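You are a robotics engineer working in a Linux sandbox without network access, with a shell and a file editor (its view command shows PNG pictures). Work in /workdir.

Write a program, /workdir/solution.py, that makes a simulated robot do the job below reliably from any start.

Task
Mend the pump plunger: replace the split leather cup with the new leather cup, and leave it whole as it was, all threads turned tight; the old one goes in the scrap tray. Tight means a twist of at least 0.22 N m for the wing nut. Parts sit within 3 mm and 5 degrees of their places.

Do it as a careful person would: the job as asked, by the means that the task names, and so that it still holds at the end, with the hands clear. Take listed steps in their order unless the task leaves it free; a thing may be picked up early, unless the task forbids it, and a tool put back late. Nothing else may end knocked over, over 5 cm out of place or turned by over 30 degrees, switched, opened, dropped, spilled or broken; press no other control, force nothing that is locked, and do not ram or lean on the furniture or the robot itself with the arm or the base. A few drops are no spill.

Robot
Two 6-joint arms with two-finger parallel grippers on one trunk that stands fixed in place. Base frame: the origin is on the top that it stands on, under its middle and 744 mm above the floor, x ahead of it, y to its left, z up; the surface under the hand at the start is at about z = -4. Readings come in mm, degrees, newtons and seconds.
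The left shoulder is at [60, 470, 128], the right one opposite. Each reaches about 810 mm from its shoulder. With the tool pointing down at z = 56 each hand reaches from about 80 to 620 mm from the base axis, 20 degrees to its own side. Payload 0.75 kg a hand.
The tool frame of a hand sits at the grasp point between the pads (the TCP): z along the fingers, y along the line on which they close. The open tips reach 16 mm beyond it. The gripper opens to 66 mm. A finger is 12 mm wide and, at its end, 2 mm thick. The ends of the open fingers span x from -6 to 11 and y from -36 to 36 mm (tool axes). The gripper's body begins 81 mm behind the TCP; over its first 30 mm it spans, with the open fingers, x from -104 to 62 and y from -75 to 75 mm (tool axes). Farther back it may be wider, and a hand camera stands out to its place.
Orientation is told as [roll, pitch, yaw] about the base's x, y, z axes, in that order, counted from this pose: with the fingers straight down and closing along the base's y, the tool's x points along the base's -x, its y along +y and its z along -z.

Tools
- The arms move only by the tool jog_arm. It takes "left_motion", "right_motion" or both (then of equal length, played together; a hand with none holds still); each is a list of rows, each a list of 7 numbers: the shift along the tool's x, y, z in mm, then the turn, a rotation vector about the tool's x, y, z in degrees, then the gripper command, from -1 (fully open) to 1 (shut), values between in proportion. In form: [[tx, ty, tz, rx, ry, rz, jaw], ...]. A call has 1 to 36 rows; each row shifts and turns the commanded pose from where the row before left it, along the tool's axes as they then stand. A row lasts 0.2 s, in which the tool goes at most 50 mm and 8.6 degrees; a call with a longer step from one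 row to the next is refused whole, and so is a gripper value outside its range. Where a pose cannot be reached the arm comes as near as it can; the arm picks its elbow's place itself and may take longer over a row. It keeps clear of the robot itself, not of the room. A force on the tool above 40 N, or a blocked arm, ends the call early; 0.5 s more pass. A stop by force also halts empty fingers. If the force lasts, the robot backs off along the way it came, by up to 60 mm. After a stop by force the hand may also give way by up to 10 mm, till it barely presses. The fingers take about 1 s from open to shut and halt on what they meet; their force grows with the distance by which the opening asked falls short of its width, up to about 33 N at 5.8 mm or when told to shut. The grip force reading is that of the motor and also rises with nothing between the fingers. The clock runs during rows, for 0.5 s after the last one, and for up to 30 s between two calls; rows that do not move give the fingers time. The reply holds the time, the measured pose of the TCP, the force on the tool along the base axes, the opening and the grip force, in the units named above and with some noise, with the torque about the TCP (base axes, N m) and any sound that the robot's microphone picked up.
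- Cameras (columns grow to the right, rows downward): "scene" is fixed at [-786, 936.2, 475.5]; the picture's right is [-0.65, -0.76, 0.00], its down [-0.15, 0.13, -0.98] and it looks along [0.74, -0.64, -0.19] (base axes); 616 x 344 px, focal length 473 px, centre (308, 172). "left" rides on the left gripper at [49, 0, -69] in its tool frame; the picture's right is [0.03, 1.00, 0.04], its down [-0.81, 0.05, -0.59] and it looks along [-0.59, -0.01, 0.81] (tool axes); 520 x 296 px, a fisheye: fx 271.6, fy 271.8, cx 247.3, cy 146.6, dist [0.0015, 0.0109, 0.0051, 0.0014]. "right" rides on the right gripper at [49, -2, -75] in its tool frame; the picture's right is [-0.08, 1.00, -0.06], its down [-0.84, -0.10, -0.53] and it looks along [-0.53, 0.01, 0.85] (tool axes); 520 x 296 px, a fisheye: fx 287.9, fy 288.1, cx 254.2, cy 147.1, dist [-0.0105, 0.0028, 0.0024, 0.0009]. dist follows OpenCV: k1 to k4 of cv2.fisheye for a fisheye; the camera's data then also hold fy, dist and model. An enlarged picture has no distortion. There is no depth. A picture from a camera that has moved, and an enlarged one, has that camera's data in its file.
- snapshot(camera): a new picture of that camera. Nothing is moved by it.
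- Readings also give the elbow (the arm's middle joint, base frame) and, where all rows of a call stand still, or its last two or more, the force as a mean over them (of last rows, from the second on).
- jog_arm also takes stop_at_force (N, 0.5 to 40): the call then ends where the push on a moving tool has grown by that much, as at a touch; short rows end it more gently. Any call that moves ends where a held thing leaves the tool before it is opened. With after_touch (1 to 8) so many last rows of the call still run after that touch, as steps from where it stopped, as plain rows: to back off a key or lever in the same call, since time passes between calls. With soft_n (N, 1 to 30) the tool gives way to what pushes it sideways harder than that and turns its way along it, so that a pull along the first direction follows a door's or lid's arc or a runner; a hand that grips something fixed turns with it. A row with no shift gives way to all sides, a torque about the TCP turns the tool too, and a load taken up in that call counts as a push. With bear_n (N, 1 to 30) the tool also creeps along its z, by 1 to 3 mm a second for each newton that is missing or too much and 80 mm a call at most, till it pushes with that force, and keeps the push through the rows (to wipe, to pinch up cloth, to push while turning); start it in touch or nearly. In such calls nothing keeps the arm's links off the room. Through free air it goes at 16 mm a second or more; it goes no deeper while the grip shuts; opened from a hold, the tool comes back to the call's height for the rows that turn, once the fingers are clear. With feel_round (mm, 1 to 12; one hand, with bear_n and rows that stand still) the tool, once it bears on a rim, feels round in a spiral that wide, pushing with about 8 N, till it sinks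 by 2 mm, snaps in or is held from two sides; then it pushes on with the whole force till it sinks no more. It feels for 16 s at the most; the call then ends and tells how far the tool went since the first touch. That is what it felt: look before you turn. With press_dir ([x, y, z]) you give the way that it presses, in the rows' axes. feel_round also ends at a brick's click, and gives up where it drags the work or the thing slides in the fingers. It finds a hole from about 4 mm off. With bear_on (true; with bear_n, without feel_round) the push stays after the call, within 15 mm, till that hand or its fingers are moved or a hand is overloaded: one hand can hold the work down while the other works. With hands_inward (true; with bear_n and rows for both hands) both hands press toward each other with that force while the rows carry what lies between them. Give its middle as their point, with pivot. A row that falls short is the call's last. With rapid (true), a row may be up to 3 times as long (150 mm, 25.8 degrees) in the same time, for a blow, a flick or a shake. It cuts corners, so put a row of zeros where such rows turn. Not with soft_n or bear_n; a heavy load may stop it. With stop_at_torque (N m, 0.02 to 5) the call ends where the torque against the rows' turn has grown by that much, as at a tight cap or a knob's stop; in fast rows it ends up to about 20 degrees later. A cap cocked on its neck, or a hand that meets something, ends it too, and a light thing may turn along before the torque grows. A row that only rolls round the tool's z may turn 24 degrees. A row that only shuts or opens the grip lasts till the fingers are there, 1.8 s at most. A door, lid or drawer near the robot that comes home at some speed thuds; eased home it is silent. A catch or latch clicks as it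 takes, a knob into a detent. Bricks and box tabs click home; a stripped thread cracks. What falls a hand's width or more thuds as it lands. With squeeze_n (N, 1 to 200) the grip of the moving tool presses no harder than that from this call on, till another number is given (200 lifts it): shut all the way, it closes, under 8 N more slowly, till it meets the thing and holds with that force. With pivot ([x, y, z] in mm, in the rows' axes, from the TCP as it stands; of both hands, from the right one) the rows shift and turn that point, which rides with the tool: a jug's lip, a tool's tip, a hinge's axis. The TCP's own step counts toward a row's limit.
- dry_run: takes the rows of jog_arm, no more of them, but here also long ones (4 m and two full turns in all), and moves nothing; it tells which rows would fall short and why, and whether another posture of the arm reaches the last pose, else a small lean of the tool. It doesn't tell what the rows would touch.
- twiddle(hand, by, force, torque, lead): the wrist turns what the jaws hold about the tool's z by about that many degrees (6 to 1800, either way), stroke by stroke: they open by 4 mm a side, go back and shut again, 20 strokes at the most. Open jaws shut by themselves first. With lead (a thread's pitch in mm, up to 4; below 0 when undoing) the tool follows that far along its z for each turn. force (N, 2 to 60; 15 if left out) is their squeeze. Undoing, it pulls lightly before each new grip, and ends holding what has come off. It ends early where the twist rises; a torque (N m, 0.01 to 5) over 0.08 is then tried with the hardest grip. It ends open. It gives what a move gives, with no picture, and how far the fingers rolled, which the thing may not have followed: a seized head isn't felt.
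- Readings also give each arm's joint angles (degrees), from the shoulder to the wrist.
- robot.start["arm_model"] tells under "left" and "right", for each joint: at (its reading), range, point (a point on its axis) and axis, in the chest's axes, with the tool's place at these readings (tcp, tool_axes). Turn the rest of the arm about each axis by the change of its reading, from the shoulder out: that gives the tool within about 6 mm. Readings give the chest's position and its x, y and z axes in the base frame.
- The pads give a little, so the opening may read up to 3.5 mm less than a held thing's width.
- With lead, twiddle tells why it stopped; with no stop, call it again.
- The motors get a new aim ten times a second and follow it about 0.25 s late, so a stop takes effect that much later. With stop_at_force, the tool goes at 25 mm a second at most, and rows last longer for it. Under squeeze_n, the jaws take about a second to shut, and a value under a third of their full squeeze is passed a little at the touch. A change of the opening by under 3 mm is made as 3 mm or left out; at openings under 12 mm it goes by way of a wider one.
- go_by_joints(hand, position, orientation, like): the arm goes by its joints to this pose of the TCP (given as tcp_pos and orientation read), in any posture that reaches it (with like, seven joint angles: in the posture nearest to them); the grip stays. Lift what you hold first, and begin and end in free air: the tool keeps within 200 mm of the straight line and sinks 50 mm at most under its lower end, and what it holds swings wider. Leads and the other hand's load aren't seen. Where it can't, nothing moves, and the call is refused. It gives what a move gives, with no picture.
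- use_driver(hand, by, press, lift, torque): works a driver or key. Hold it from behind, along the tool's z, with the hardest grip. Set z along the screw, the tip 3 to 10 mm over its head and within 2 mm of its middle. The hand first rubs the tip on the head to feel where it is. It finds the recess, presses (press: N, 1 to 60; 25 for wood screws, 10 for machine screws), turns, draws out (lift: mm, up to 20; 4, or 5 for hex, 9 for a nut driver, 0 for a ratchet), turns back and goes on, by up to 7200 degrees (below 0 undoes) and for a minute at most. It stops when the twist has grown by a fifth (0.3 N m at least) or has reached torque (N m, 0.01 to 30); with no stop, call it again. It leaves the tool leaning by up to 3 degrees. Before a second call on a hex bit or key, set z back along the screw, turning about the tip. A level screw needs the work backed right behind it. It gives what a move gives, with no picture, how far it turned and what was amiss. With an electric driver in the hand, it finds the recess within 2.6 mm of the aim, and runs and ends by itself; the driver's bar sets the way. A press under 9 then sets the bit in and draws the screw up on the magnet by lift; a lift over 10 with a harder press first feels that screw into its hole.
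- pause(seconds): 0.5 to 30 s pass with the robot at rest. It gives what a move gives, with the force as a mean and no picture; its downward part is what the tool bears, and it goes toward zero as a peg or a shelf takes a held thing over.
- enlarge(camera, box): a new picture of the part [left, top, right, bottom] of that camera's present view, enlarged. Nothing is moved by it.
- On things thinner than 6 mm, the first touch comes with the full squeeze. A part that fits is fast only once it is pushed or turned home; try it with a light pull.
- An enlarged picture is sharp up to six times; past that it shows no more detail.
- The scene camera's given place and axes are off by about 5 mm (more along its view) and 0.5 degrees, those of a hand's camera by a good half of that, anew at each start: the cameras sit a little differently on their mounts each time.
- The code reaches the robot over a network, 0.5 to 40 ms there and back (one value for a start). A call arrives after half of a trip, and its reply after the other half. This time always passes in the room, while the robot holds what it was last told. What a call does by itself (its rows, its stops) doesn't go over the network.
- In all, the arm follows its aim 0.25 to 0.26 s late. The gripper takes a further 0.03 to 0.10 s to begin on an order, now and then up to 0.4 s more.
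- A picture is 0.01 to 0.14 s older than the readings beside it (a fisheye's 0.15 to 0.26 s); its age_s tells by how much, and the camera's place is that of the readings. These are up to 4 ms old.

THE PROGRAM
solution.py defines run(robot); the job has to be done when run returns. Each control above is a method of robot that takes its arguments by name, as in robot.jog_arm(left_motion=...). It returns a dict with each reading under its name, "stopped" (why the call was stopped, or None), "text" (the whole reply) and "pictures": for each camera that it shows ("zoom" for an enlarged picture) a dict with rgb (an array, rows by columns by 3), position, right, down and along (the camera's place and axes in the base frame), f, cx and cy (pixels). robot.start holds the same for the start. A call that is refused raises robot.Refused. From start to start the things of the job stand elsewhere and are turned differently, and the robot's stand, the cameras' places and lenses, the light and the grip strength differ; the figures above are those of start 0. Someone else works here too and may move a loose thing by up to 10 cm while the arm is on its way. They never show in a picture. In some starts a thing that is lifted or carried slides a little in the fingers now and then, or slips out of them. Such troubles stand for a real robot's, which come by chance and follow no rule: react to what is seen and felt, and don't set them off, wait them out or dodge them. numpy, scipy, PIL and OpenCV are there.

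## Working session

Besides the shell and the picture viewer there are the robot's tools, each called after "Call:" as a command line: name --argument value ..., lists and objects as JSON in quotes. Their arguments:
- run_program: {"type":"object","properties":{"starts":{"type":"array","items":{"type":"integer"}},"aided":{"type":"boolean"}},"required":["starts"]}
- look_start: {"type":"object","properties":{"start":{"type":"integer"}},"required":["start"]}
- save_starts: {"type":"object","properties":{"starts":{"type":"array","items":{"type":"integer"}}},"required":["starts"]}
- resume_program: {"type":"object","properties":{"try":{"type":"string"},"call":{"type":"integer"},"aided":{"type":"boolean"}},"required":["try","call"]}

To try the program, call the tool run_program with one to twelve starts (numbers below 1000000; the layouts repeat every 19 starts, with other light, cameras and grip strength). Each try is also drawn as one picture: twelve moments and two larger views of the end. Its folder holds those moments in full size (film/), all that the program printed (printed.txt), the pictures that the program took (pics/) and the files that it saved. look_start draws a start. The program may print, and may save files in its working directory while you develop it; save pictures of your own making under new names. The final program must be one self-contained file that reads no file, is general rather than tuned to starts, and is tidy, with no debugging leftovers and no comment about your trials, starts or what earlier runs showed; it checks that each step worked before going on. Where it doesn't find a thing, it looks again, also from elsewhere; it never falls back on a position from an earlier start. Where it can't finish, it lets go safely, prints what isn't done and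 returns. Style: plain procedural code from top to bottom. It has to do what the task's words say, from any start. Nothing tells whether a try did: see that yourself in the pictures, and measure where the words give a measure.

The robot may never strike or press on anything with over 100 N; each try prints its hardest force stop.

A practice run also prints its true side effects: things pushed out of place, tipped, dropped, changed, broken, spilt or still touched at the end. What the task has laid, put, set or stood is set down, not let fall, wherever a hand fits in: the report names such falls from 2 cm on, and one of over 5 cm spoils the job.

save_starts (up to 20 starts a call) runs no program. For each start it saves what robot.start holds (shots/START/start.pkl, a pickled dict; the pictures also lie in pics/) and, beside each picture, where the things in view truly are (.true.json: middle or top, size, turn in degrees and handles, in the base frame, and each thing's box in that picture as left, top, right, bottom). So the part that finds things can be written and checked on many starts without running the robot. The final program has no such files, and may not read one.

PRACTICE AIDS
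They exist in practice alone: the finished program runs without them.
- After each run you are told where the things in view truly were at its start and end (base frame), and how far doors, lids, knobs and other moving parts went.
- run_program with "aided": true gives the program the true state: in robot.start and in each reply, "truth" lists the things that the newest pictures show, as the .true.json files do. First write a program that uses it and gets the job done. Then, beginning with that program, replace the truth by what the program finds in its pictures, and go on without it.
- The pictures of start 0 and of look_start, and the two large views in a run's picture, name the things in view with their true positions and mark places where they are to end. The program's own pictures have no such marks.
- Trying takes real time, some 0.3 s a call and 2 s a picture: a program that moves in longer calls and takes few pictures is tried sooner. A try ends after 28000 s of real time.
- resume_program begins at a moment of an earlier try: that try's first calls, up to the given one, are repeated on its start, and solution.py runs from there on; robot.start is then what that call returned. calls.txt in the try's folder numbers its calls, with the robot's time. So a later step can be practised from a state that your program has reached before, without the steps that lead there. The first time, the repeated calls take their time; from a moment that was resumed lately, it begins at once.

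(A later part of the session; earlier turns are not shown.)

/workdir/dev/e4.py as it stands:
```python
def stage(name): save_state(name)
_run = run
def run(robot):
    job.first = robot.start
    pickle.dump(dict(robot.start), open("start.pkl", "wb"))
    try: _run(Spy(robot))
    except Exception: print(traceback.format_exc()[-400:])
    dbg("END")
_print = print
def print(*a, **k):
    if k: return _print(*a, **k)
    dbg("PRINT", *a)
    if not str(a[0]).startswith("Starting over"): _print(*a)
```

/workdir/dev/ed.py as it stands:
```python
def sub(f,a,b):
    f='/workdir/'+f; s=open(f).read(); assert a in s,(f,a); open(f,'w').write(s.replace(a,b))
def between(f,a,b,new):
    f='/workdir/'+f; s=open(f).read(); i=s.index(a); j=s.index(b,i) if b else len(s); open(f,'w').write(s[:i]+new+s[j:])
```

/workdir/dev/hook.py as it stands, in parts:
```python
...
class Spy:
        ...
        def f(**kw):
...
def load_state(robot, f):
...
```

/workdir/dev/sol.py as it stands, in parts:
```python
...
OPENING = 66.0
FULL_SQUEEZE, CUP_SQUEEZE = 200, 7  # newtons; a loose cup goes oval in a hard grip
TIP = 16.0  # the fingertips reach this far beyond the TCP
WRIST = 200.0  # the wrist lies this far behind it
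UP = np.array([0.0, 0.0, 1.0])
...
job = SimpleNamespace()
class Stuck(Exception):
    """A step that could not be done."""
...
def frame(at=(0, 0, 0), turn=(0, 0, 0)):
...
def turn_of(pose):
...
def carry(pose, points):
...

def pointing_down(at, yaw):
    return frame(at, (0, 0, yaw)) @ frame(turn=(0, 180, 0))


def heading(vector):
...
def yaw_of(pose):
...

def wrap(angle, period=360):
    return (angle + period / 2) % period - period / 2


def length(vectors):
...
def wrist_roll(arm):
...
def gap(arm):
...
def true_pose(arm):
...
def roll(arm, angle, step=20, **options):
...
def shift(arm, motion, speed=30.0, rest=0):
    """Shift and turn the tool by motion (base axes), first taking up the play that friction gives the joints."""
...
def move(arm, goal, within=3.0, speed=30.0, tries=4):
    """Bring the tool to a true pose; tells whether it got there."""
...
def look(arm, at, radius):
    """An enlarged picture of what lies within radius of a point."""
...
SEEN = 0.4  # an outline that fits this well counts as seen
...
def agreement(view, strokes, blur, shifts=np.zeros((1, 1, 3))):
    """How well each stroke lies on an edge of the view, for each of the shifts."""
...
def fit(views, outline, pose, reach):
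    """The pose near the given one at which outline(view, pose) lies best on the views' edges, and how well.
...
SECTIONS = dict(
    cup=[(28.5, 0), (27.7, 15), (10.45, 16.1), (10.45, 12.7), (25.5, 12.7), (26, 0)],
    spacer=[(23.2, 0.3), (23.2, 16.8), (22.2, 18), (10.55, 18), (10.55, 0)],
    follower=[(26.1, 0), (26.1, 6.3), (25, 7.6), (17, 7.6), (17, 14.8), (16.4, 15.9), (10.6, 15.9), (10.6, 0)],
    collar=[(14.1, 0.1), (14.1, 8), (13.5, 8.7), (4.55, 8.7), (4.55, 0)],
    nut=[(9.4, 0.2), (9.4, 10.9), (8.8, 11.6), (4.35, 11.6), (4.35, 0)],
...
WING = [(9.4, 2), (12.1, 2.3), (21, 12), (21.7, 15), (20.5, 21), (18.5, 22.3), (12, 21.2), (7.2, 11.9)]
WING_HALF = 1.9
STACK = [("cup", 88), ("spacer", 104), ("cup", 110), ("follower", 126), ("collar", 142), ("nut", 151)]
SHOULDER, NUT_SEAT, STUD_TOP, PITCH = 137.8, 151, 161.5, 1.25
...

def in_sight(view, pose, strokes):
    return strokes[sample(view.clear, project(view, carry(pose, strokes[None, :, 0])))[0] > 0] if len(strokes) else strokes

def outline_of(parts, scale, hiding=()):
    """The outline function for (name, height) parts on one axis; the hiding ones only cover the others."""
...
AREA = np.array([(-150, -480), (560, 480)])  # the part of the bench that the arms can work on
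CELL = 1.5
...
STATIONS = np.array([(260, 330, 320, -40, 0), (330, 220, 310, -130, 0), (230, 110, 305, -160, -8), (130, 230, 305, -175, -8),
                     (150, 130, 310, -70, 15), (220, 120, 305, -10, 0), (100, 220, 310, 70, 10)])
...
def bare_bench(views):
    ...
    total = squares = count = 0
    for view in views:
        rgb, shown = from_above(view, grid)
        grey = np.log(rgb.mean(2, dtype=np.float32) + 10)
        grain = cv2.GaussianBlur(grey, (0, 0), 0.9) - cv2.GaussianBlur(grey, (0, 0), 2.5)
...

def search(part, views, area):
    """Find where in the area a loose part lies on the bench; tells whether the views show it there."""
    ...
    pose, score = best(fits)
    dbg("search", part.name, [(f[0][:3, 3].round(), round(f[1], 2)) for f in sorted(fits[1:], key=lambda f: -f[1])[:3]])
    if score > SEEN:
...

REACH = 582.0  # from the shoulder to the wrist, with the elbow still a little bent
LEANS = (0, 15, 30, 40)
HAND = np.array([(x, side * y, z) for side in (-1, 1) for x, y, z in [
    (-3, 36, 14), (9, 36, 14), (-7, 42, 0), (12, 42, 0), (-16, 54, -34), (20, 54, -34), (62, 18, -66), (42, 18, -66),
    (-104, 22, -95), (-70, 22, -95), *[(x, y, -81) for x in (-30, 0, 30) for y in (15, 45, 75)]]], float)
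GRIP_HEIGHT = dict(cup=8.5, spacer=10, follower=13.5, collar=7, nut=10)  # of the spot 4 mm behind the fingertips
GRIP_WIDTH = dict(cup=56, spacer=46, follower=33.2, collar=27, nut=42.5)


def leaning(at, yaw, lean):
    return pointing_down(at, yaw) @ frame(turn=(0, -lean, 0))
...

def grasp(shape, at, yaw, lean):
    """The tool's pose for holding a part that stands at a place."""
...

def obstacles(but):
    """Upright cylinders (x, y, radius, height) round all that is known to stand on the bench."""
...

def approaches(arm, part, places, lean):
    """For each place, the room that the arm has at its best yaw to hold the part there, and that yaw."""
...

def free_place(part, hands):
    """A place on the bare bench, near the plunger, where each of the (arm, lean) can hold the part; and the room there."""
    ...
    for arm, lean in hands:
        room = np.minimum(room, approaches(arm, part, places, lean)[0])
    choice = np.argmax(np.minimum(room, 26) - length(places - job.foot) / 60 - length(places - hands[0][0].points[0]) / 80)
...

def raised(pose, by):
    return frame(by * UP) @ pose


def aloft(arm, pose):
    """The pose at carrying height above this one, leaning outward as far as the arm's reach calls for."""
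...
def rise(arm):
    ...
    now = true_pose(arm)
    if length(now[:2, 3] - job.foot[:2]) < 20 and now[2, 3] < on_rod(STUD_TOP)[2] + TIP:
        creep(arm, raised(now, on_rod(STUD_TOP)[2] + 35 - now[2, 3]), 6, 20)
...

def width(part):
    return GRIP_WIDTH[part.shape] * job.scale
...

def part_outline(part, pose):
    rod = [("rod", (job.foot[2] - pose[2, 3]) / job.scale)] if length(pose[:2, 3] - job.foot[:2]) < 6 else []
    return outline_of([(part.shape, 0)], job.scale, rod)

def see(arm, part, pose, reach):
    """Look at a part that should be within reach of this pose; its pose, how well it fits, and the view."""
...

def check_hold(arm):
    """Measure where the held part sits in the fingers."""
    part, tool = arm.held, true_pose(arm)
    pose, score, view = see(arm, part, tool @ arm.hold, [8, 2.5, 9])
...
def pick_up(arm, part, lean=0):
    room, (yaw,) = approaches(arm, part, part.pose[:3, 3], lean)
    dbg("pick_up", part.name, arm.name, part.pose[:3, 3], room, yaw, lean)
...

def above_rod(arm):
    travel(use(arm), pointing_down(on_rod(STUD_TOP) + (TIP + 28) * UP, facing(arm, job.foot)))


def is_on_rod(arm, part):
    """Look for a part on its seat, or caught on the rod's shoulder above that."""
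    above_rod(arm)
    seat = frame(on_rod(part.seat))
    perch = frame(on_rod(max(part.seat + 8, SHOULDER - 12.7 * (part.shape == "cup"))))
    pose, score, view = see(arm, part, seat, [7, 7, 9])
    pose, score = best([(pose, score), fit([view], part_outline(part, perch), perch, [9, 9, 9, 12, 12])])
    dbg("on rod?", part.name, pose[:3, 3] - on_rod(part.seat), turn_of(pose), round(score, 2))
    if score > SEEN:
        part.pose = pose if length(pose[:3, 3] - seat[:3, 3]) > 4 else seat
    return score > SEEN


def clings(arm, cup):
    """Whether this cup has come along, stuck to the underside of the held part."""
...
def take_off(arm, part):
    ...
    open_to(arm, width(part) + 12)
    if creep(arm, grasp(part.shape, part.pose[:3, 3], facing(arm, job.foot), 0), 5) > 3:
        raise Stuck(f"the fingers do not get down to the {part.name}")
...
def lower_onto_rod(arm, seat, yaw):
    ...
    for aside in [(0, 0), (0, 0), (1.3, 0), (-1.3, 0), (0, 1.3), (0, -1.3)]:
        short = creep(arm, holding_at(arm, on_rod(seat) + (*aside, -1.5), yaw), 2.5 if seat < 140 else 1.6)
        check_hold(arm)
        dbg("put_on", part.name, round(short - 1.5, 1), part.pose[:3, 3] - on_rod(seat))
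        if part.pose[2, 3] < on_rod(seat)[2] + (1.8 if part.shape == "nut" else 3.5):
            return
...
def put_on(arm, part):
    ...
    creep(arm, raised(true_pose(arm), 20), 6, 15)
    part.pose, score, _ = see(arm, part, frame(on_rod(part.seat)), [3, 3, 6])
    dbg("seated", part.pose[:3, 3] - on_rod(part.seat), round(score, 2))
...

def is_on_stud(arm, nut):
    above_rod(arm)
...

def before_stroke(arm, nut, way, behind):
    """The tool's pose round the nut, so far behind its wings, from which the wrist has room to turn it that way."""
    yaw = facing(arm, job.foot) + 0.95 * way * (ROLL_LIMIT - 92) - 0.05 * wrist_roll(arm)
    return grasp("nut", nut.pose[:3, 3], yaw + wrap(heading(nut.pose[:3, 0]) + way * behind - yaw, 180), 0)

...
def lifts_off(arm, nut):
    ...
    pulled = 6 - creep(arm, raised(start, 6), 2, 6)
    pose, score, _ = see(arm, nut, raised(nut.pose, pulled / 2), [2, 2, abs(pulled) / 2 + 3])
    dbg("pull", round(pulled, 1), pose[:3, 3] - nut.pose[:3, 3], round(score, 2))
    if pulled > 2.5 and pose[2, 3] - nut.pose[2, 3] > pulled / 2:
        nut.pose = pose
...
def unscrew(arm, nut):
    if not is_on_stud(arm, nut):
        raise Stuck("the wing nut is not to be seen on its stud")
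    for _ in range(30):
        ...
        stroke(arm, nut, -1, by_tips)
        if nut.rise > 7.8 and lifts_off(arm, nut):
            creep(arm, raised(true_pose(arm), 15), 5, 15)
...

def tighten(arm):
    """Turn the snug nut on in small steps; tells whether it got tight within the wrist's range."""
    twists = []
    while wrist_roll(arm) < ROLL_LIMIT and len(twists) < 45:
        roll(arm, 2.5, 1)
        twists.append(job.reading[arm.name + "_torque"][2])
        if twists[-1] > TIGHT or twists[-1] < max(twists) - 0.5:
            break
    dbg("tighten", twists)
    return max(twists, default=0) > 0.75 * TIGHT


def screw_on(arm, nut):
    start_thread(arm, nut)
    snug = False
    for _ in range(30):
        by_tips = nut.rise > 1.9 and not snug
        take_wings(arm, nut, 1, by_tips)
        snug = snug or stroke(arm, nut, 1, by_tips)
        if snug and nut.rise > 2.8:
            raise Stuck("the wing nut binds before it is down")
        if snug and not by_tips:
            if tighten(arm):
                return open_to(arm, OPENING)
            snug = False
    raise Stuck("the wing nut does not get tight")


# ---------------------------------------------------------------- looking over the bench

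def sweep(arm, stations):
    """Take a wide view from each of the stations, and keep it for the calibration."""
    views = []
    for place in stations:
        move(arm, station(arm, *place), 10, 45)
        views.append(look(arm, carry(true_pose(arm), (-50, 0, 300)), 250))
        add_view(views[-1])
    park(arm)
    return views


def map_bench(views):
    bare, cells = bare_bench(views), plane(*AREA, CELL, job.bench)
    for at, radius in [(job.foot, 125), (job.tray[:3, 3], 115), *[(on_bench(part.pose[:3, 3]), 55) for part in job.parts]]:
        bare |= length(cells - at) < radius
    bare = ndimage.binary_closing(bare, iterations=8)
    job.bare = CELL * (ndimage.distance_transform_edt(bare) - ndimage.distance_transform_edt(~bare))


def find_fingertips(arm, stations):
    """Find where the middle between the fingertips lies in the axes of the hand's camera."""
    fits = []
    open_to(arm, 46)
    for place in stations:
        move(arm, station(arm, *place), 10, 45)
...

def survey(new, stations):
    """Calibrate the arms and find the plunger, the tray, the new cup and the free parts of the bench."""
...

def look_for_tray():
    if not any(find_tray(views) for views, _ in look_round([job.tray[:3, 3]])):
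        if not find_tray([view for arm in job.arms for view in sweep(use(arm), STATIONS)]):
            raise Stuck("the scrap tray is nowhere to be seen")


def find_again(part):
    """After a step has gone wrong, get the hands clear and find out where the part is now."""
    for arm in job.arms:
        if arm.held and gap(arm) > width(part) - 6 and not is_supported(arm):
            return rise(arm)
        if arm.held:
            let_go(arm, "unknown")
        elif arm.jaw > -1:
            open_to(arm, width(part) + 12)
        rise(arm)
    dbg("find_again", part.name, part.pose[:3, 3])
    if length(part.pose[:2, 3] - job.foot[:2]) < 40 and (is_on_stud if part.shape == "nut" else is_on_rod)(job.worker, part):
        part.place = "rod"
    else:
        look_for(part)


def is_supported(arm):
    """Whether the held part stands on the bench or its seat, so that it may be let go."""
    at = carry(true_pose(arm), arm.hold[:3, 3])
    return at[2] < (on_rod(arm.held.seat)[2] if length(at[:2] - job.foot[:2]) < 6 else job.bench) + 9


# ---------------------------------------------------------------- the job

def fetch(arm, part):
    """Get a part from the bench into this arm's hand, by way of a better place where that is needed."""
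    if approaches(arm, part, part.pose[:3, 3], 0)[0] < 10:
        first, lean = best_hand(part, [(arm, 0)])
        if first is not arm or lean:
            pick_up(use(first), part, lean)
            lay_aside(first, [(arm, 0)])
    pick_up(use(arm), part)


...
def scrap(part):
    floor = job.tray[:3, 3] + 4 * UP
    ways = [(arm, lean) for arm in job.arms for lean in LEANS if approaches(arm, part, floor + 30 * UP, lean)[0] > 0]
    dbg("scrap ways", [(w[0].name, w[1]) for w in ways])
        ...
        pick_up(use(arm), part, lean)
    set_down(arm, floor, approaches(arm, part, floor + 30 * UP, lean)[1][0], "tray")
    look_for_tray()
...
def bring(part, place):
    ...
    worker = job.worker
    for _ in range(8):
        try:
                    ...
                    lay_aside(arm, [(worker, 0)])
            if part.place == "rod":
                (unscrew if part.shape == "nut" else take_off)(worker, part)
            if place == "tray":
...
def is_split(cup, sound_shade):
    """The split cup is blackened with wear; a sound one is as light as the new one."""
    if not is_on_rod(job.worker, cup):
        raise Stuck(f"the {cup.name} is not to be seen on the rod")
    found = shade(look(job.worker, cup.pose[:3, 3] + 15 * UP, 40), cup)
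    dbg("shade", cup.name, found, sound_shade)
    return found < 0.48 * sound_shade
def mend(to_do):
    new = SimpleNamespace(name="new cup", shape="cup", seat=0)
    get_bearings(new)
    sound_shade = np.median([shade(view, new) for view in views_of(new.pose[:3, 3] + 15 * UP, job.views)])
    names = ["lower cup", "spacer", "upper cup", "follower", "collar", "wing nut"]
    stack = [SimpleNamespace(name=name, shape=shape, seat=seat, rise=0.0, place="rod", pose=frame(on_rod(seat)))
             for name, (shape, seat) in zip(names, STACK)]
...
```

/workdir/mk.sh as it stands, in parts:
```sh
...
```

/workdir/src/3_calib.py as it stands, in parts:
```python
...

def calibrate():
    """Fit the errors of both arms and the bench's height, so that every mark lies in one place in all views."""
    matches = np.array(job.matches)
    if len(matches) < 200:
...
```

```bash
cd /workdir && cat > dev/p1.py <<'E'
from ed import *
B,P,S,L,H,N,R=['src/'+x+'.py' for x in '1_base 4_parts 5_survey 6_plan 7_hands 8_nut 9_run'.split()]
sub(B,'''def wrap(angle''','''def tilt_of(pose):
    return np.degrees(np.arctan2(length(pose[:2, 2]), pose[2, 2]))


def wrap(angle''')
sub(B,'''def pointing_down(''','''def raised(pose, by):
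    return frame(by * UP) @ pose


def pointing_down(''')
sub(H,'''def raised(pose, by):
    return frame(by * UP) @ pose


''','')
between(S,'def search(',None,'''def find_cup(cup, views):
    """Find the cup that lies loose on the bench; tells whether the views show it."""
    rings = [(job.scale * radius, job.bench + job.scale * height) for radius, height in SECTIONS["cup"][1:3]]
    spots = [on_bench(place) for place in ring_places(views, rings, AREA, 1.2, 8)]
    cup.pose, score = best(fit(views_of(spot, views), outline_of([("cup", 0)], job.scale), frame(spot), [5, 5, 6]) for spot in spots)
    dbg("cup", cup.pose[:3, 3], round(score, 2))
    return score > SEEN


def changed_spots(part, views):
    """The few spots of about the part's size where these views differ most from the survey's, known parts aside."""
    grid, changes = plane(*AREA, CELL, job.bench + 8), []
    for pair in zip(job.first_views, views):
        (old, was_shown), (new, shown) = (from_above(view, grid) for view in pair)
        ratio, both = np.log((cv2.blur(new, (3, 3)) + 10.0) / (cv2.blur(old, (3, 3)) + 10.0)), was_shown * shown > 0
        changes.append(np.ma.masked_array(length(ratio - np.median(ratio[both], 0)), ~both))
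    change = np.minimum(np.ma.median(np.ma.array(changes), 0).filled(0), 0.5)
    for known in job.parts:
        if known is not part and known.place != "rod":
            change[length(grid[..., :2] - known.pose[:2, 3]) < width(known) / 2 + 8] = 0
    blur = 0.3 * width(part) / CELL
    change = cv2.GaussianBlur(change, (0, 0), blur) - cv2.GaussianBlur(change, (0, 0), 3 * blur)
    peaks = ndimage.maximum_filter(change, 15) == change
    dbg("changed", [(*p[:2].round(), round(c, 2)) for c, p in sorted(zip(change[peaks].tolist(), grid[peaks]), key=lambda t: -t[0])[:6]])
    return grid[peaks][np.argsort(-change[peaks])[:4]]


def locate(part, views, spot, rise):
    """The pose, however turned, at which the part fits the views best, its middle near a spot or up to rise above; and how well."""
    outline, is_nut = outline_of([(part.shape, 0)], job.scale), part.shape == "nut"
    shifts = np.mgrid[-15:16:3, -15:16:3, -3:rise:3].reshape(3, -1).T
    shifts, guesses = shifts[length(shifts[:, :2]) < 16, None], []
    for tilt in range(0, 91 if part.shape in REVERSIBLE else 181, 18):
        for yaw in np.arange(0, 360, 18 / (np.sin(np.radians(tilt)) + 0.01)):
            for spin in range(0, 180, 20) if is_nut else [0]:
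                pose = frame(spot, yaw * UP) @ frame(turn=(0, tilt, 0)) @ frame(-8 * UP, spin * UP)
                scores = np.hstack([agreement(view, carry(pose, strokes), 5, shifts)
                                    for view in views for strokes in [outline(view, pose)[::4]] if len(strokes)]).mean(1)
                guesses.append((frame(shifts[scores.argmax(), 0]) @ pose, scores.max()))
    guesses.sort(key=lambda guess: -guess[1])
    return best(fit(views, outline, pose, [5, 5, 5, 16, 16, 16 * is_nut]) for pose, _ in guesses[:10])

''')
between(P,'STACK = [','STACK = [','''REVERSIBLE = ("spacer", "collar")  # the same either way up
# The height of the spot that lies 4 mm behind the fingertips when a part is held, and the width between the pads.
GRIPS = dict(cup=(8.5, 56), spacer=(10, 46), follower=(13.5, 33.2), collar=(7, 27), nut=(10, 42.5))
TUMBLED_GRIPS = dict(GRIPS, follower=(3.5, 51), collar=(4.5, 27), nut=(15, 42.5))
''')
sub(P,'''def in_sight(''','''def grip_of(part):
    return job.scale * np.array((TUMBLED_GRIPS if part.tumbled else GRIPS)[part.shape])


def width(part):
    return grip_of(part)[1]


def on_rod(height):
    return job.foot + height * job.scale * UP


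def off_axis(pose):
    return length(pose[:2, 3] - job.foot[:2])


def in_sight(''')
between(H,'def width(part)','def part_outline','')

between(L,'LEANS =','def leaning','''LEANS = (0, 15, 30, 40)
LEAN_RANGE = (-40, 50)  # beyond these the hand's bracket or its camera would touch the bench
HAND = np.array([(x, side * y, z) for side in (-1, 1) for x, y, z in [
    (-3, 36, 14), (9, 36, 14), (-7, 42, 0), (12, 42, 0), (-16, 54, -34), (20, 54, -34), (62, 18, -66), (42, 18, -66),
    (-104, 22, -95), (-70, 22, -95), *[(x, y, -81) for x in (-30, 0, 30) for y in (15, 45, 75)],
    *[(x, 28, -140) for x in (-100, -60, -20, 30)]]], float)


''')
between(L,'def grasp(','def obstacles','''def grasp(part, pose, yaw, lean=0):
    """The tool's pose for holding a part that has this pose."""
    aside = 2.0 if part.shape != "nut" or part.tumbled else 0.0
    return leaning(carry(pose, grip_of(part)[0] * UP), yaw, lean) @ frame((-aside, 0, 4 - TIP))


def wrist_angles(spans, pose):
    """How far the wrist has to bend and to roll for a tool turned like pose, for each span from shoulder to wrist."""
    slope = np.arcsin(spans[:, 2] / length(spans)) - np.arccos(np.minimum(length(spans) / ARM_LENGTH, 1))
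    x, y, z = (np.c_[spans[:, :2], length(spans[:, :2]) * np.tan(slope)] @ pose[:3, :3]).T
    return heading((z, np.hypot(x, y))), heading((-x, y))


''')
sub(L,'REACH = 582.0  # from the shoulder to the wrist, with the elbow still a little bent','ARM_LENGTH, REACH = 606.0, 582.0  # from the shoulder to the wrist, stretched and with the elbow still a little bent')
between(L,'def approaches(','def free_place','''def approaches(arm, part, lean, places=None):
    """The room that the arm has at its best yaw to hold the part, and that yaw: as it lies, or upright at each of the places."""
    lying, yaws, rooms, merits = np.eye(4), np.arange(0, 360, 15), [], []
    if places is None:
        lying, places = part.pose, np.zeros(3)
        if part.shape == "nut" or 10 < tilt_of(lying) < 170:
            yaws = (yaw_of(lying) if part.shape == "nut" else heading(lying[:3, 2])) + np.array([0, 180])
    places = np.atleast_2d(places)
    for yaw in yaws:
        pose = grasp(part, lying, yaw, lean)
        wrists = places + carry(pose, -WRIST * UP)
        spans = wrists - arm.points[1]
        forearm = wrists[:, None] - spans[:, None] * np.linspace(0, 0.3, 5)[:, None] * [1, 1, 0]
        room = np.minimum(clearance(places[:, None] + carry(pose, HAND), part).min(1), clearance(forearm, part).min(1) - 32)
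        bend, twist = np.abs(wrist_angles(spans, pose))
        reached = (length(spans) < REACH) & (length(spans[:, :2]) > 140) & (twist < 150) & (bend > 15) & ((bend < 85) | (lean >= 0))
        rooms.append(np.where(reached, room, -1000))
        tips_easily = np.cross(pose[:3, 1], UP) @ lying[:3, 2]
        merits.append(np.minimum(rooms[-1], 25) - twist / 30 - abs(bend - 55) / 5 + 15 * tips_easily)
    choice = np.argmax(merits, 0)
    return np.array(rooms)[choice, np.arange(len(places))], yaws[choice]


''')
sub(L,'approaches(arm, part, places, lean)[0]','approaches(arm, part, lean, places)[0]')

sub(H,'length(now[:2, 3] - job.foot[:2]) < 20','off_axis(now) < 20')
sub(H,'if length(pose[:2, 3] - job.foot[:2]) < 6 else []','if off_axis(pose) < 6 and tilt_of(pose) < 10 else []')
between(H,'def see(','def above_rod','''def see(arm, part, pose, reach, tilt=0):
    """Look at a part that should be within reach of this pose, and within that tilt; its pose and how well it fits."""
    view = look(arm, carry(pose, 8 * UP), 1.25 * max(width(part) / 2, SECTIONS[part.shape][0][0]) + reach[0])
    outline, spin = part_outline(part, pose), 14 * (part.shape == "nut")
    found, score = fit([view], outline, pose, [*reach, 0, 0, spin])
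    if tilt:
        tilted, better = best(fit([view], outline, start, [5, 4, 5, tilt, tilt, spin]) for start in (pose, found))
        dbg("   tilted", turn_of(np.linalg.inv(pose) @ tilted), round(score, 2), round(better, 2))
        if better > score + 0.05:
            return tilted, better
    return found, score


def check_hold(arm):
    """Measure where the held part sits in the fingers."""
    part, tool = arm.held, true_pose(arm)
    pose, score = see(arm, part, tool @ arm.hold, [8, 2.5, 9], 18)
    dbg("hold", part.name, carry(np.linalg.inv(tool), pose[:3, 3]), round(score, 2), "was", arm.hold[:3, 3], "tilt", round(tilt_of(pose)), "gap", gap(arm), round(width(part), 1))
    if score < SEEN or not -6 < gap(arm) - width(part) < 4:
        raise Stuck(f"the {part.name} does not sit in the fingers as it should")
    arm.hold, part.pose = np.linalg.inv(tool) @ pose, pose


def take(arm, part):
    """Count the part between the shut fingers as held."""
    hold = np.linalg.inv(true_pose(arm)) @ part.pose
    arm.held, part.place = part, "hand"
    arm.hold = hold @ frame(turn=(heading(hold[1]) - 90) * UP)
    arm.hold[1, 3] = 0
    check_hold(arm)


def let_go(arm, place):
    part, pose = arm.held, true_pose(arm) @ arm.hold
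    part.pose, part.place, arm.held = frame(pose[:3, 3], yaw_of(pose) * UP), place, None
    open_to(arm, width(part) + 12)


def standing_lean(arm):
    """The lean of the tool at which the held part is upright."""
    return heading(-arm.hold[[2, 0], 2])


def holding_at(arm, at, yaw):
    """The tool's pose that stands the held part at a place, as nearly upright as the hand can lean."""
    tipped = frame(turn=(0, standing_lean(arm) - np.clip(standing_lean(arm), *LEAN_RANGE), 0))
    corners = [(side * radius, 0, height) for radius, height in SECTIONS[arm.held.shape] for side in (-1, 1)]
    corners += [(0, *corner) for corner in WING if arm.held.shape == "nut"]
    return frame(at, yaw * UP) @ raised(tipped, -job.scale * carry(tipped, corners)[:, 2].min()) @ np.linalg.inv(arm.hold)


def pick_up(arm, part, lean=0):
    yaw = approaches(arm, part, lean)[1][0]
    dbg("pick_up", part.name, arm.name, part.pose[:3, 3], approaches(arm, part, lean)[0], yaw, lean)
    open_to(arm, width(part) + 16)
    travel(arm, raised(grasp(part, part.pose, yaw, lean), 32), 4)
    pose, score = see(arm, part, part.pose, [9, 9, 9], 12) if part.place == "askew" else see(arm, part, part.pose, [12, 12, 4])
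    dbg("seen", pose[:3, 3], round(score, 2))
    if score < SEEN:
        raise Stuck(f"the {part.name} is not where it was")
    part.pose = pose
    if part.shape == "nut":
        yaw += wrap(yaw_of(pose) - yaw, 180)
    if creep(arm, grasp(part, pose, yaw, lean), 4) > 3:
        raise Stuck(f"the fingers do not get down to the {part.name}")
    shut(arm, CUP_SQUEEZE if part.shape == "cup" else FULL_SQUEEZE)
    take(arm, part)
    if off_axis(pose) < 20:
        creep(arm, raised(true_pose(arm), on_rod(STUD_TOP)[2] + 25 - pose[2, 3]), 5, 15, play=1.5)
    else:
        move(arm, raised(true_pose(arm), 30), 8, 8)
    check_hold(arm)


def lower(arm, at):
    """Bring the held part down on a place till it touches."""
    yaw = approaches(arm, arm.held, np.clip(standing_lean(arm), *LEAN_RANGE), at + 30 * UP * in_tray(at))[1][0]
    dbg("lower", arm.held.name, arm.name, at, yaw, standing_lean(arm))
    travel(arm, holding_at(arm, at + 34 * UP, yaw), 4)
    check_hold(arm)
    if creep(arm, holding_at(arm, at - 2 * UP, yaw), 4, 4, play=1.5) > 7:
        job.clutter.append((*at[:2], 45, 30))
        raise Stuck(f"something is in the way where the {arm.held.name} should be laid")


def set_down(arm, at, place):
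    part = arm.held
    lower(arm, at)
    let_go(arm, place)
    move(arm, raised(true_pose(arm), 30), 8, 8)
    pose, score = see(arm, part, part.pose, [8, 8, 5])
    dbg("laid", pose[:3, 3], pose[:3, 3] - part.pose[:3, 3], round(score, 2))
    if score < SEEN or part.tumbled:
        raise Stuck(f"the {part.name} does not stand where it was set down")
    part.pose = pose


def place_aside(arm, then):
    """A free place for the held part, where each (arm, lean) of then can take it up again."""
    return free_place(arm.held, [(arm, np.clip(standing_lean(arm), *LEAN_RANGE)), *then])[0]


def lay_aside(arm, then=()):
    set_down(arm, place_aside(arm, then), "bench")


def tip_over(arm):
    """Set the edge of a part that is held far from upright on the bench, and push it over toward its right side."""
    lower(arm, place_aside(arm, [(arm, LEAN_RANGE[0])]))
    shut(arm, CUP_SQUEEZE)
    shift(arm, np.r_[-18 * (true_pose(arm) @ arm.hold)[:2, 2], -5, 0, 0, 0], 3)
    dbg("pushed", job.reading[arm.name + "_wrist_force"], see(arm, arm.held, true_pose(arm) @ arm.hold, [20, 3, 3])[1])
    let_go(arm, "askew")
    rise(arm)


''')
between(H,'def is_on_rod','def clings','''def is_on_rod(arm, part):
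    above_rod(arm)
    seat = frame(on_rod(part.seat))
    pose, score = see(arm, part, seat, [5, 5, 9])
    dbg("on rod?", part.name, pose[:3, 3] - on_rod(part.seat), round(score, 2))
    if score > SEEN:
        part.pose = pose if length(pose[:3, 3] - seat[:3, 3]) > 4 else seat
    return score > SEEN


''')
sub(H,'grasp(part.shape, part.pose[:3, 3], facing(arm, job.foot), 0)','grasp(part, part.pose, facing(arm, job.foot))')
sub(H,'''            break
        check_hold(arm)
        if not (below''','''            break
        if part.shape == "cup":
            shut(arm, CUP_SQUEEZE)
        check_hold(arm)
        if not (below''')
sub(H,'short = creep(arm, holding_at(arm, on_rod(seat)','creep(arm, holding_at(arm, on_rod(seat)')
sub(H,'part.name, round(short - 1.5, 1), ','part.name, ')
sub(H,'(1.8 if part.shape == "nut" else 3.5)','3.5')
sub(H,'part.pose, score, _ = see','part.pose, score = see')

sub(N,'grasp("nut", nut.pose[:3, 3], yaw + wrap(heading(nut.pose[:3, 0]) + way * behind - yaw, 180), 0)','grasp(nut, nut.pose, yaw + wrap(yaw_of(nut.pose) + way * behind - yaw, 180))')
sub(N,'pose, score, _ = see(arm, nut, raised(nut.pose, pulled / 2), [2, 2, abs(pulled) / 2 + 3])','pose = see(arm, nut, raised(nut.pose, pulled / 2), [2, 2, abs(pulled) / 2 + 3], 14)[0]')
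sub(N,'pose[:3, 3] - nut.pose[:3, 3], round(score, 2))\n    if pulled','pose[:3, 3] - nut.pose[:3, 3])\n    if pulled')
sub(N,'nut.rise > 7.8','nut.rise > 6')
between(N,'def is_on_stud','def before_stroke','')
sub(N,'''    if not is_on_stud(arm, nut):
''','''    above_rod(arm)
    if not see_nut(arm, nut):
''')
between(N,'def tighten',None,'''def tighten(arm):
    """Turn the snug nut on in small steps till it is tight, the fingers slip or the wrist's range ends; tells the greatest twist."""
    twists = [0]
    while wrist_roll(arm) < ROLL_LIMIT and len(twists) < 45 and max(twists) - 0.5 < twists[-1] < TIGHT:
        roll(arm, 2.5, 1)
        twists.append(job.reading[arm.name + "_torque"][2])
    dbg("tighten", twists)
    return max(twists)


def screw_on(arm, nut):
    start_thread(arm, nut)
    snug, enough = False, TIGHT
    for _ in range(30):
        by_tips = nut.rise > 1.9 and not snug
        take_wings(arm, nut, 1, by_tips)
        snug = snug or stroke(arm, nut, 1, by_tips)
        if snug and nut.rise > 2.8:
            raise Stuck("the wing nut binds before it is down")
        if snug and not by_tips:
            twist = tighten(arm)
            if twist >= enough:
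                return open_to(arm, OPENING)
            snug = twist > 2 * SNUG
            enough = 0.7 * TIGHT if snug else enough
    raise Stuck("the wing nut does not get tight")

''')

between(R,'def sweep','def map_bench','''def sweep(arm, stations):
    """A wide view from each of the stations."""
    views = []
    for place in stations:
        move(arm, station(arm, *place), 10, 45)
        views.append(look(arm, carry(true_pose(arm), (-50, 0, 300)), 250))
    park(arm)
    return views


def overview():
    for arm in job.arms:
        park(arm)
    return [view for arm in job.arms for view in sweep(arm, job.stations)]


''')
sub(R,'def find_fingertips(arm, stations)','def find_fingertips(arm)')
sub(R,'''    open_to(arm, 46)
    for place in stations''','''    open_to(arm, 46)
    for place in job.stations''')
between(R,'def survey','def look_for_tray','''def survey(new):
    """Calibrate the arms and find the plunger, the tray, the new cup and the free parts of the bench."""
    job.views, job.matches, job.parts = [], [], [new]
    for arm in job.arms:
        arm.errors = np.zeros(19)
        find_fingertips(arm)
    views = job.first_views = overview()
    calibrate(views)
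    if not (find_plunger(views) and find_tray(views) and find_cup(new, views)):
        raise Stuck("the plunger, the scrap tray and the new cup are not all to be seen")
    map_bench(views)
    close_views = []
    for arm in job.arms:
        places = plane((120, 150), (330, 340), 10, job.bench + 110).reshape(-1, 3)
        x, y, z = places[clearance(places * [1, arm.side, 1], None).argmax()]
        stations = [(x, y, z + 40, 50, 0), (x, y, z, -40, 12), (x, y, z - 25, -110, 0), (x, y, z - 5, -170, 0), (x, y, z - 30, -60, -10)]
        travel(arm, station(arm, *stations[0]), 10)
        close_views += sweep(arm, stations)
    calibrate(close_views)
    job.foot[2] = job.tray[2, 3] = new.pose[2, 3] = job.bench
    job.worker = min(job.arms, key=lambda arm: length(job.foot - arm.points[0]))
    measure_plunger(job.worker)


def get_bearings(new):
    """Survey the bench; where that fails, again from other places."""
    for aside in ((0, 0, 0, 0, 0), (25, 15, 0, 28, 0), (15, 35, 10, -28, 0), (-15, 10, -15, 12, 5)):
        job.stations = STATIONS + aside
        try:
            return survey(new)
        except Stuck as trouble:
            print("Looking again:", trouble)
            for arm in job.arms:
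                park(arm)
    raise Stuck("the work is not to be found")


def look_round(spots, radius):
    """For each of the spots, views of it from the stations that show it best."""
    stops = [(arm, station(arm, *place)) for arm in job.arms for place in STATIONS]
    ahead = np.array([carry(np.linalg.inv(pose @ arm.mount), spots) for arm, pose in stops])
    distances = length(ahead) + 1000 * (abs(ahead[..., :2]) > ahead[..., 2:] * [1.1, 0.6]).any(-1)
    views = [[] for _ in spots]
    for (arm, pose), wanted in zip(stops, distances < np.minimum(np.sort(distances, 0)[6], 600)):
        for index in np.flatnonzero(wanted):
            rise(use(arm))
            move(arm, pose, 10, 45)
            views[index].append(look(arm, spots[index], radius))
    return views


''')
between(R,'def look_for_tray','def is_supported','''def look_for_tray():
    if not (find_tray(look_round([job.tray[:3, 3]], 150)[0]) or find_tray(overview())):
        raise Stuck("the scrap tray is nowhere to be seen")


def look_for(part):
    """Find a part anew, however it lies: where the bench has changed, or on the rod if it was last near that."""
    for arm in job.arms:
        open_to(arm, OPENING)
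    spots = [(spot, 36) for spot in changed_spots(part, overview())]
    if off_axis(part.pose) < 60:
        spots.append((on_rod(part.seat + 8), STUD_TOP + 10 - part.seat))
    views = look_round([spot + rise / 2 * UP for spot, rise in spots], 75)
    fits = [locate(part, shown, spot, rise) for (spot, rise), near in zip(spots, views) for shown in [views_of(spot, near)] if len(shown) > 1]
    dbg("look_for", part.name, [(carry(f[0], 8 * UP).round(), round(tilt_of(f[0])), round(float(f[1]), 2)) for f in fits])
    pose, score = best([(None, 0), *fits])
    if score < SEEN:
        raise Stuck(f"the {part.name} is nowhere to be seen")
    part.pose, part.place, part.tumbled = pose, "askew", tilt_of(pose) > 55
    if tilt_of(pose) < 10:
        part.pose = frame(pose[:3, 3], yaw_of(pose) * UP)
        if pose[2, 3] < job.bench + 7:
            part.place = "bench"
        elif off_axis(pose) < 4 and pose[2, 3] < on_rod(part.seat + (11 if part.shape == "nut" else 4))[2]:
            part.place = "rod"


def find_again(part):
    """After a step has gone wrong, get the hands clear and find out where the part is now."""
    for arm in job.arms:
        if arm.held and gap(arm) > width(part) - 8 and not is_supported(arm):
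            return rise(arm)
        if arm.held:
            let_go(arm, "askew")
        elif arm.jaw > -1:
            open_to(arm, width(part) + 12)
        rise(arm)
    look_for(part)


''')
sub(R,'''    at = carry(true_pose(arm), arm.hold[:3, 3])
    return at[2] < (on_rod(arm.held.seat)[2] if length(at[:2] - job.foot[:2]) < 6 else job.bench) + 9''','''    pose = true_pose(arm) @ arm.hold
    return pose[2, 3] < (on_rod(arm.held.seat)[2] if off_axis(pose) < 6 else job.bench) + 9''')
sub(R,'approaches(arm, part, part.pose[:3, 3], 0)','approaches(arm, part, 0)')
sub(R,'approaches(arm, part, part.pose[:3, 3], lean)','approaches(arm, part, lean)')
sub(R,'approaches(arm, part, floor + 30 * UP, lean)[0]','approaches(arm, part, lean, floor + 30 * UP)[0]')
sub(R,'set_down(arm, floor, approaches(arm, part, floor + 30 * UP, lean)[1][0], "tray")','set_down(arm, floor, "tray")')
sub(R,'def fetch(','''def stand_up(part):
    """Take a part that lies askew, and put it down on the bench nearer to upright."""
    wish = LEAN_RANGE[0] if tilt_of(part.pose) > 115 else 0
    (arm, lean), merit = best(((arm, lean), min(approaches(arm, part, lean)[0][0], 20) - abs(lean - wish) / 3 + (arm is job.worker))
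                              for arm in job.arms for lean in (LEAN_RANGE[0], -20, *LEANS))
    if merit < -100:
        raise Stuck(f"the {part.name} lies out of reach")
    pick_up(use(arm), part, lean)
    if part.tumbled:
        tip_over(arm)
        look_for(part)
    else:
        lay_aside(arm, [(job.worker, 0)])


def fetch(''')
sub(R,'''            if part.place == "rod":
                (unscrew''','''            if part.place == "askew":
                stand_up(part)
                continue
            if part.place == "rod":
                (unscrew''')
sub(R,'for _ in range(8):','for _ in range(12):')
sub(R,'''    if not is_on_rod(job.worker, cup):
        raise Stuck(f"the {cup.name} is not to be seen on the rod")
''','''    if not is_on_rod(job.worker, cup):
        look_for(cup)
        above_rod(job.worker)
''')
sub(R,'shape="cup", seat=0)','shape="cup", seat=0, place="bench", tumbled=False)')
sub(R,'rise=0.0, place="rod",','place="rod", tumbled=False, rise=0.0,')
sub(R,'+ 15 * UP, job.views)','+ 15 * UP, job.first_views)')
sub('src/3_calib.py','def calibrate():','def calibrate(views):')
sub('src/3_calib.py','''    matches = np.array(job.matches)''','''    for view in views:
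        add_view(view)
    matches = np.array(job.matches)''')
E
python3 dev/p1.py && cat > dev/e9.py <<'E'
def stage(name): pass
def run(robot):
    import os
    k = os.getcwd().split("start")[-1]
    load_state(robot, "/workdir/runs/038_start%s/state_dropped.pkl" % k if k != "75" else "/workdir/runs/037_start75/state_mishap606.pkl")
    job.reading = robot.start; job.stations = STATIONS; job.first_views = job.views[:14]
    for p in job.parts: p.tumbled = False
    try:
        if k == "75":
            find_again(job.parts[0]); return bring(job.parts[0], "rod")
        T = list(job.T); todo = []
        for p in job.parts:
            t = min((t for t in T if t["name"].endswith(p.shape)), key=lambda t: length(p.pose[:3, 3] - t["centre"])); T.remove(t)
            p.pose = frame(on_bench(np.array(t["centre"])))
            if t["tilt"] > 5 and not (t["tilt"] > 175 and p.shape in REVERSIBLE): todo.append(p)
        for p in todo:
            dbg("TODO", p.name, p.pose[:3, 3])
            try: look_for(p); bring(p, "bench")
            except Stuck as e: print(e)
    except Exception: print(traceback.format_exc()[-400:])
E
./mk.sh dev/e9.py; for s in 82 83 85 90 92 93; do tail -1 runs/038_start$s/calls.txt | cut -c1-60; done
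```

```text
500 598.0 s jog_arm
516 623.5 s jog_arm
509 633.7 s jog_arm
631 776.7 s jog_arm
495 602.8 s jog_arm
501 625.3 s jog_arm
```

Call:
resume_program --try "038_start83" --call 516 --aided true

```text
start 83: the program ran to its end; ended at 1200 s after 437 calls; force stops 0; side effects: pl split was dropped, not set down; pl cup1 was dropped, not set down; picture: runs/039_start83/film.png
truly, at the start (base frame, mm): leather cup middle [295.0, 11.0, 92.0], turned -88.0 degrees; brass spacer middle [295.0, 11.0, 108.0], turned -88.0 degrees; leather cup middle [356.0, 128.0, 5.0], turned -139.0 degrees; brass follower middle [295.0, 11.0, 129.0], turned -88.0 degrees; steel collar middle [295.0, 11.0, 141.0], turned -88.0 degrees; wing nut middle [295.0, 11.0, 159.0], turned -53.0 degrees; split leather cup middle [295.0, 11.0, 113.0], turned -88.0 degrees; scrap top [250.0, -158.0, 2.0], turned -89.0 degrees; scrap tray middle [250.0, -158.0, 11.0], turned -89.0 degrees; plunger leaflet middle [575.0, 47.0, 123.0], turned -84.0 degrees
truly, at the end (base frame, mm): leather cup middle [192.0, 5.0, 5.0], turned -79.0 degrees; brass spacer middle [192.0, 170.0, 6.0], turned -139.0 degrees; leather cup middle [368.0, 132.0, 5.0], turned -141.0 degrees; brass follower middle [78.0, 135.0, 5.0], turned -1.0 degrees; steel collar middle [121.0, 260.0, 2.0], turned 72.0 degrees; wing nut middle [284.0, 192.0, 9.0], turned -13.0 degrees; split leather cup middle [286.0, 94.0, 5.0], turned -94.0 degrees; scrap top [250.0, -158.0, 2.0], turned -89.0 degrees; scrap tray middle [250.0, -158.0, 11.0], turned -89.0 degrees
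```

Call:
resume_program --try "037_start75" --call 606 --aided true

```text
start 75: the program ran to its end; ended at 991 s after 234 calls; force stops 0; side effects: the hand isn't clear of pl cup2; picture: runs/040_start75/film.png
truly, at the start (base frame, mm): leather cup middle [317.0, 176.0, 8.0], turned 84.0 degrees; brass spacer middle [266.0, 39.0, 119.0], turned -88.0 degrees; leather cup middle [266.0, 39.0, 124.0], turned -88.0 degrees; brass follower middle [266.0, 39.0, 141.0], turned -88.0 degrees; steel collar middle [266.0, 39.0, 155.0], turned -88.0 degrees; wing nut middle [266.0, 39.0, 172.0], turned -88.0 degrees; split leather cup middle [266.0, 39.0, 101.0], turned -88.0 degrees; scrap top [141.0, -131.0, 3.0], turned -114.0 degrees; plunger leaflet middle [538.0, -25.0, 138.0], turned -94.0 degrees; scrap tray middle [141.0, -131.0, 12.0], turned -114.0 degrees
truly, at the end (base frame, mm): leather cup middle [266.0, 39.0, 101.0], turned 168.0 degrees; brass spacer middle [76.0, 235.0, 9.0], turned -159.0 degrees; leather cup middle [244.0, 261.0, 8.0], turned 6.0 degrees; brass follower middle [131.0, 150.0, 8.0], turned -144.0 degrees; steel collar middle [160.0, 249.0, 4.0], turned -84.0 degrees; wing nut middle [215.0, 177.0, 11.0], turned 59.0 degrees; split leather cup middle [140.0, -129.0, 12.0], turned -129.0 degrees; scrap top [141.0, -131.0, 3.0], turned -114.0 degrees; scrap tray middle [141.0, -131.0, 12.0], turned -114.0 degrees; plunger leaflet middle [538.0, -25.0, 138.0], turned -94.0 degrees
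```

```bash
cd /workdir && cat > dev/lg.sh <<'E'
#!/bin/bash
# lg.sh run from to [exclude-regex] [width]
awk -F'[][ ]' -v a=$2 -v b=$3 '$2>=a && $2<=b' /workdir/runs/$1/dbg.txt | grep -v "creep\|PRINT\|STATE\|${4:-zzzz}" | sed 's/np.float64//g;s/array//g;s/  */ /g;s/(\([-0-9.]*\))/\1/g;s/\.0\?\([],]\)/\1/g' | cut -c1-${5:-200}
E
chmod +x dev/lg.sh; dev/lg.sh 039_start83 0 9999 tilted; echo; dev/lg.sh 040_start75 0 9999 tilted
```

```text
[516 624] TODO follower [308. 150. -1.52]
[560 678] changed [(314, 158, 0.25), (219, -26, 0.11), (315, -33, 0.1), (222, 153, 0.09), (318, 68, 0.07), (-39, 478, 0.07)]
[600 712] look_for follower [(([311, 150, 5]), 179, 0.78), (([238, -27, 41]), 105, 0.22), (([323, -33, 4]), 139, 0.24), (([214, 166, 1]), 138, 0.22)]
[601 742] pick_up follower left [310.64 150.17 12.93] [-3.28] 210 -40
[608 752] seen [310.05 150.74 13.06] 0.8
[619 760] hold follower [ 5.64 -0.26 8.84] 0.78 was [5.24 0. 8.63] tilt 179 gap 49.7 49.6
[621 762] hold follower [ 5.34 -0.38 8.5 ] 0.76 was [ 5.64 -0.26 8.84] tilt 180 gap 49.7 49.6
[621 762] lower follower left [102. 122. -1.52] 330 140.54175634506066
[629 776] hold follower [ 6.04 -0.35 9.11] 0.82 was [ 5.34 -0.38 8.5 ] tilt 91 gap 49.3 49.6
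[644 790] pushed [0.9, -4, 6.1] 0.36382412661080715
[693 857] changed [(84, 135, 0.31), (320, -30, 0.1), (216, -27, 0.07), (224, 156, 0.07), (334, 98, 0.07), (-21, 478, 0.06)]
[734 892] look_for follower [(([ 80, 136, 6]), 0, 0.81), (([323, -30, 4]), 147, 0.23), (([204, -11, 3]), 131, 0.21), (([213, 164, 3]), 139, 0.22)]
[734 892] TODO wing nut [241. 320. -1.52]
[778 976] changed [(248, 316, 0.27), (104, 120, 0.11), (320, -33, 0.1), (214, -28, 0.09), (222, 153, 0.08), (336, 100, 0.07)]
[821 1017] look_for wing nut [(([247, 320, 8]), 88, 0.65), (([ 95, 130, 6]), 66, 0.44), (([309, -42, 14]), 111, 0.27), (([215, -14, 4]), 82, 0.26)]
[822 1052] pick_up wing nut left [254.55 321.2 7.32] [61.85] -169.80241278439024 0
[828 1060] seen [254.48 321.91 8.43] 0.71
[839 1069] hold wing nut [17.41 0.03 11.1 ] 0.72 was [16.94 0. 11.81] tilt 91 gap 41.6 41.3
[841 1071] hold wing nut [17.81 -0.26 10.91] 0.73 was [17.41 0.03 11.1 ] tilt 91 gap 41.6 41.3
[841 1071] lower wing nut left [284. 192. -1.52] 255 91.23275782518147
[847 1082] hold wing nut [17.63 -0.17 11.31] 0.7 was [17.81 -0.26 10.91] tilt 41 gap 41.6 41.3
[860 1094] pushed [2.7, -4.5, 6.4] 0.3395114925096842
[908 1159] changed [(288, 189, 0.24), (102, 118, 0.1), (216, -27, 0.09), (321, -33, 0.08), (220, 152, 0.07), (262, 478, 0.07)]
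[953 1200] look_for wing nut [(([287, 192, 7]), 0, 0.69), (([ 94, 128, 5]), 66, 0.44), (([214, -15, 4]), 82, 0.25), (([310, -42, 14]), 105, 0.27)]

[652 785] changed [(300, 170, 0.16), (274, 27, 0.06), (560, -480, 0.06), (-46, -18, 0.06), (-129, -316, 0.05), (102, 196, 0.05)]
[694 823] look_for new cup [(([284, 173, 26]), 104, 0.22), (([269, 38, 6]), 70, 0.24), (([-51, -7, 16]), 108, 0.24), (([266, 39, 138]), 41, 0.64)]
[696 853] pick_up new cup left [270.3 36.36 131.55] [24.07] 145.62487436483917 0
[703 864] seen [271.02 36.41 131.1 ] 0.49
[719 878] hold new cup [ 7.8 0.09 17.17] 0.54 was [ 8.39 0. 16.85] tilt 40 gap 60.2 59.5
[735 889] hold new cup [ 7.74 -0.11 17.08] 0.63 was [ 7.8 0.09 17.17] tilt 40 gap 60.2 59.5
[735 889] lower new cup left [312. 178. -0.28] 225 39.98007041731341
[740 899] hold new cup [ 9.2 0.19 19. ] 0.66 was [ 7.74 -0.11 17.08] tilt 0 gap 60.1 59.5
[756 913] laid [310.89 176.91 -1.53] [-1.05 0.49 -0.01] 0.6
[756 913] pick_up new cup left [310.89 176.91 -1.53] [27.09] 300 0
[765 927] seen [311.19 176.62 -1.52] 0.77
[777 938] hold new cup [ 0.85 -0.36 20.77] 0.7 was [ 1.59 0. 19.96] tilt 0 gap 57.9 59.5
[779 940] hold new cup [ 1.16 -0.28 20.5 ] 0.69 was [ 0.85 -0.36 20.77] tilt 1 gap 58.0 59.5
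[785 949] hold new cup [ 1.14 -0.14 20.61] 0.67 was [ 1.16 -0.28 20.5 ] tilt 0 gap 57.9 59.5
[831 984] hold new cup [ 1.17 -0.27 19.92] 0.76 was [ 1.14 -0.14 20.61] tilt 0 gap 60.1 59.5
[831 984] put_on new cup [-0.23 0.2 -0.67]
[840 991] seated [-0.17 0.57 -0.8 ] 0.76
```

```bash
cd /workdir
cat > dev/e10.py <<'E'
_jog = jog
def jog(arm, steps, **options):
    if not hasattr(Spy, "rng"): Spy.rng = np.random.default_rng(int(job.first["pictures"]["left"]["rgb"].sum())); Spy.drops = 0
    moving = np.abs(np.array(steps)[:, :3]).sum() > 1
    r = _jog(arm, steps, **options)
    if arm.held and moving and Spy.drops < 4 and Spy.rng.random() < (0.003 if len(steps) < 3 else 0.05):
        Spy.drops += 1; p = true_pose(arm) @ arm.hold
        dbg("INJECT", arm.held.name, "z", round(p[2, 3]), "off", round(off_axis(p)))
        job.robot.jog_arm(**{arm.name + "_motion": [[0] * 6 + [max(-1, 1 - (gap(arm) + 5) / 33)]] * 3})
        job.reading = job.robot.jog_arm(**{arm.name + "_motion": [[0] * 6 + [max(-1, 1 - (gap(arm) - 12) / 33)]] * 3})
        raise Stuck("injected")
    return r
E
./mk.sh dev/e4.py dev/e10.py
```

```text
(no output)
```

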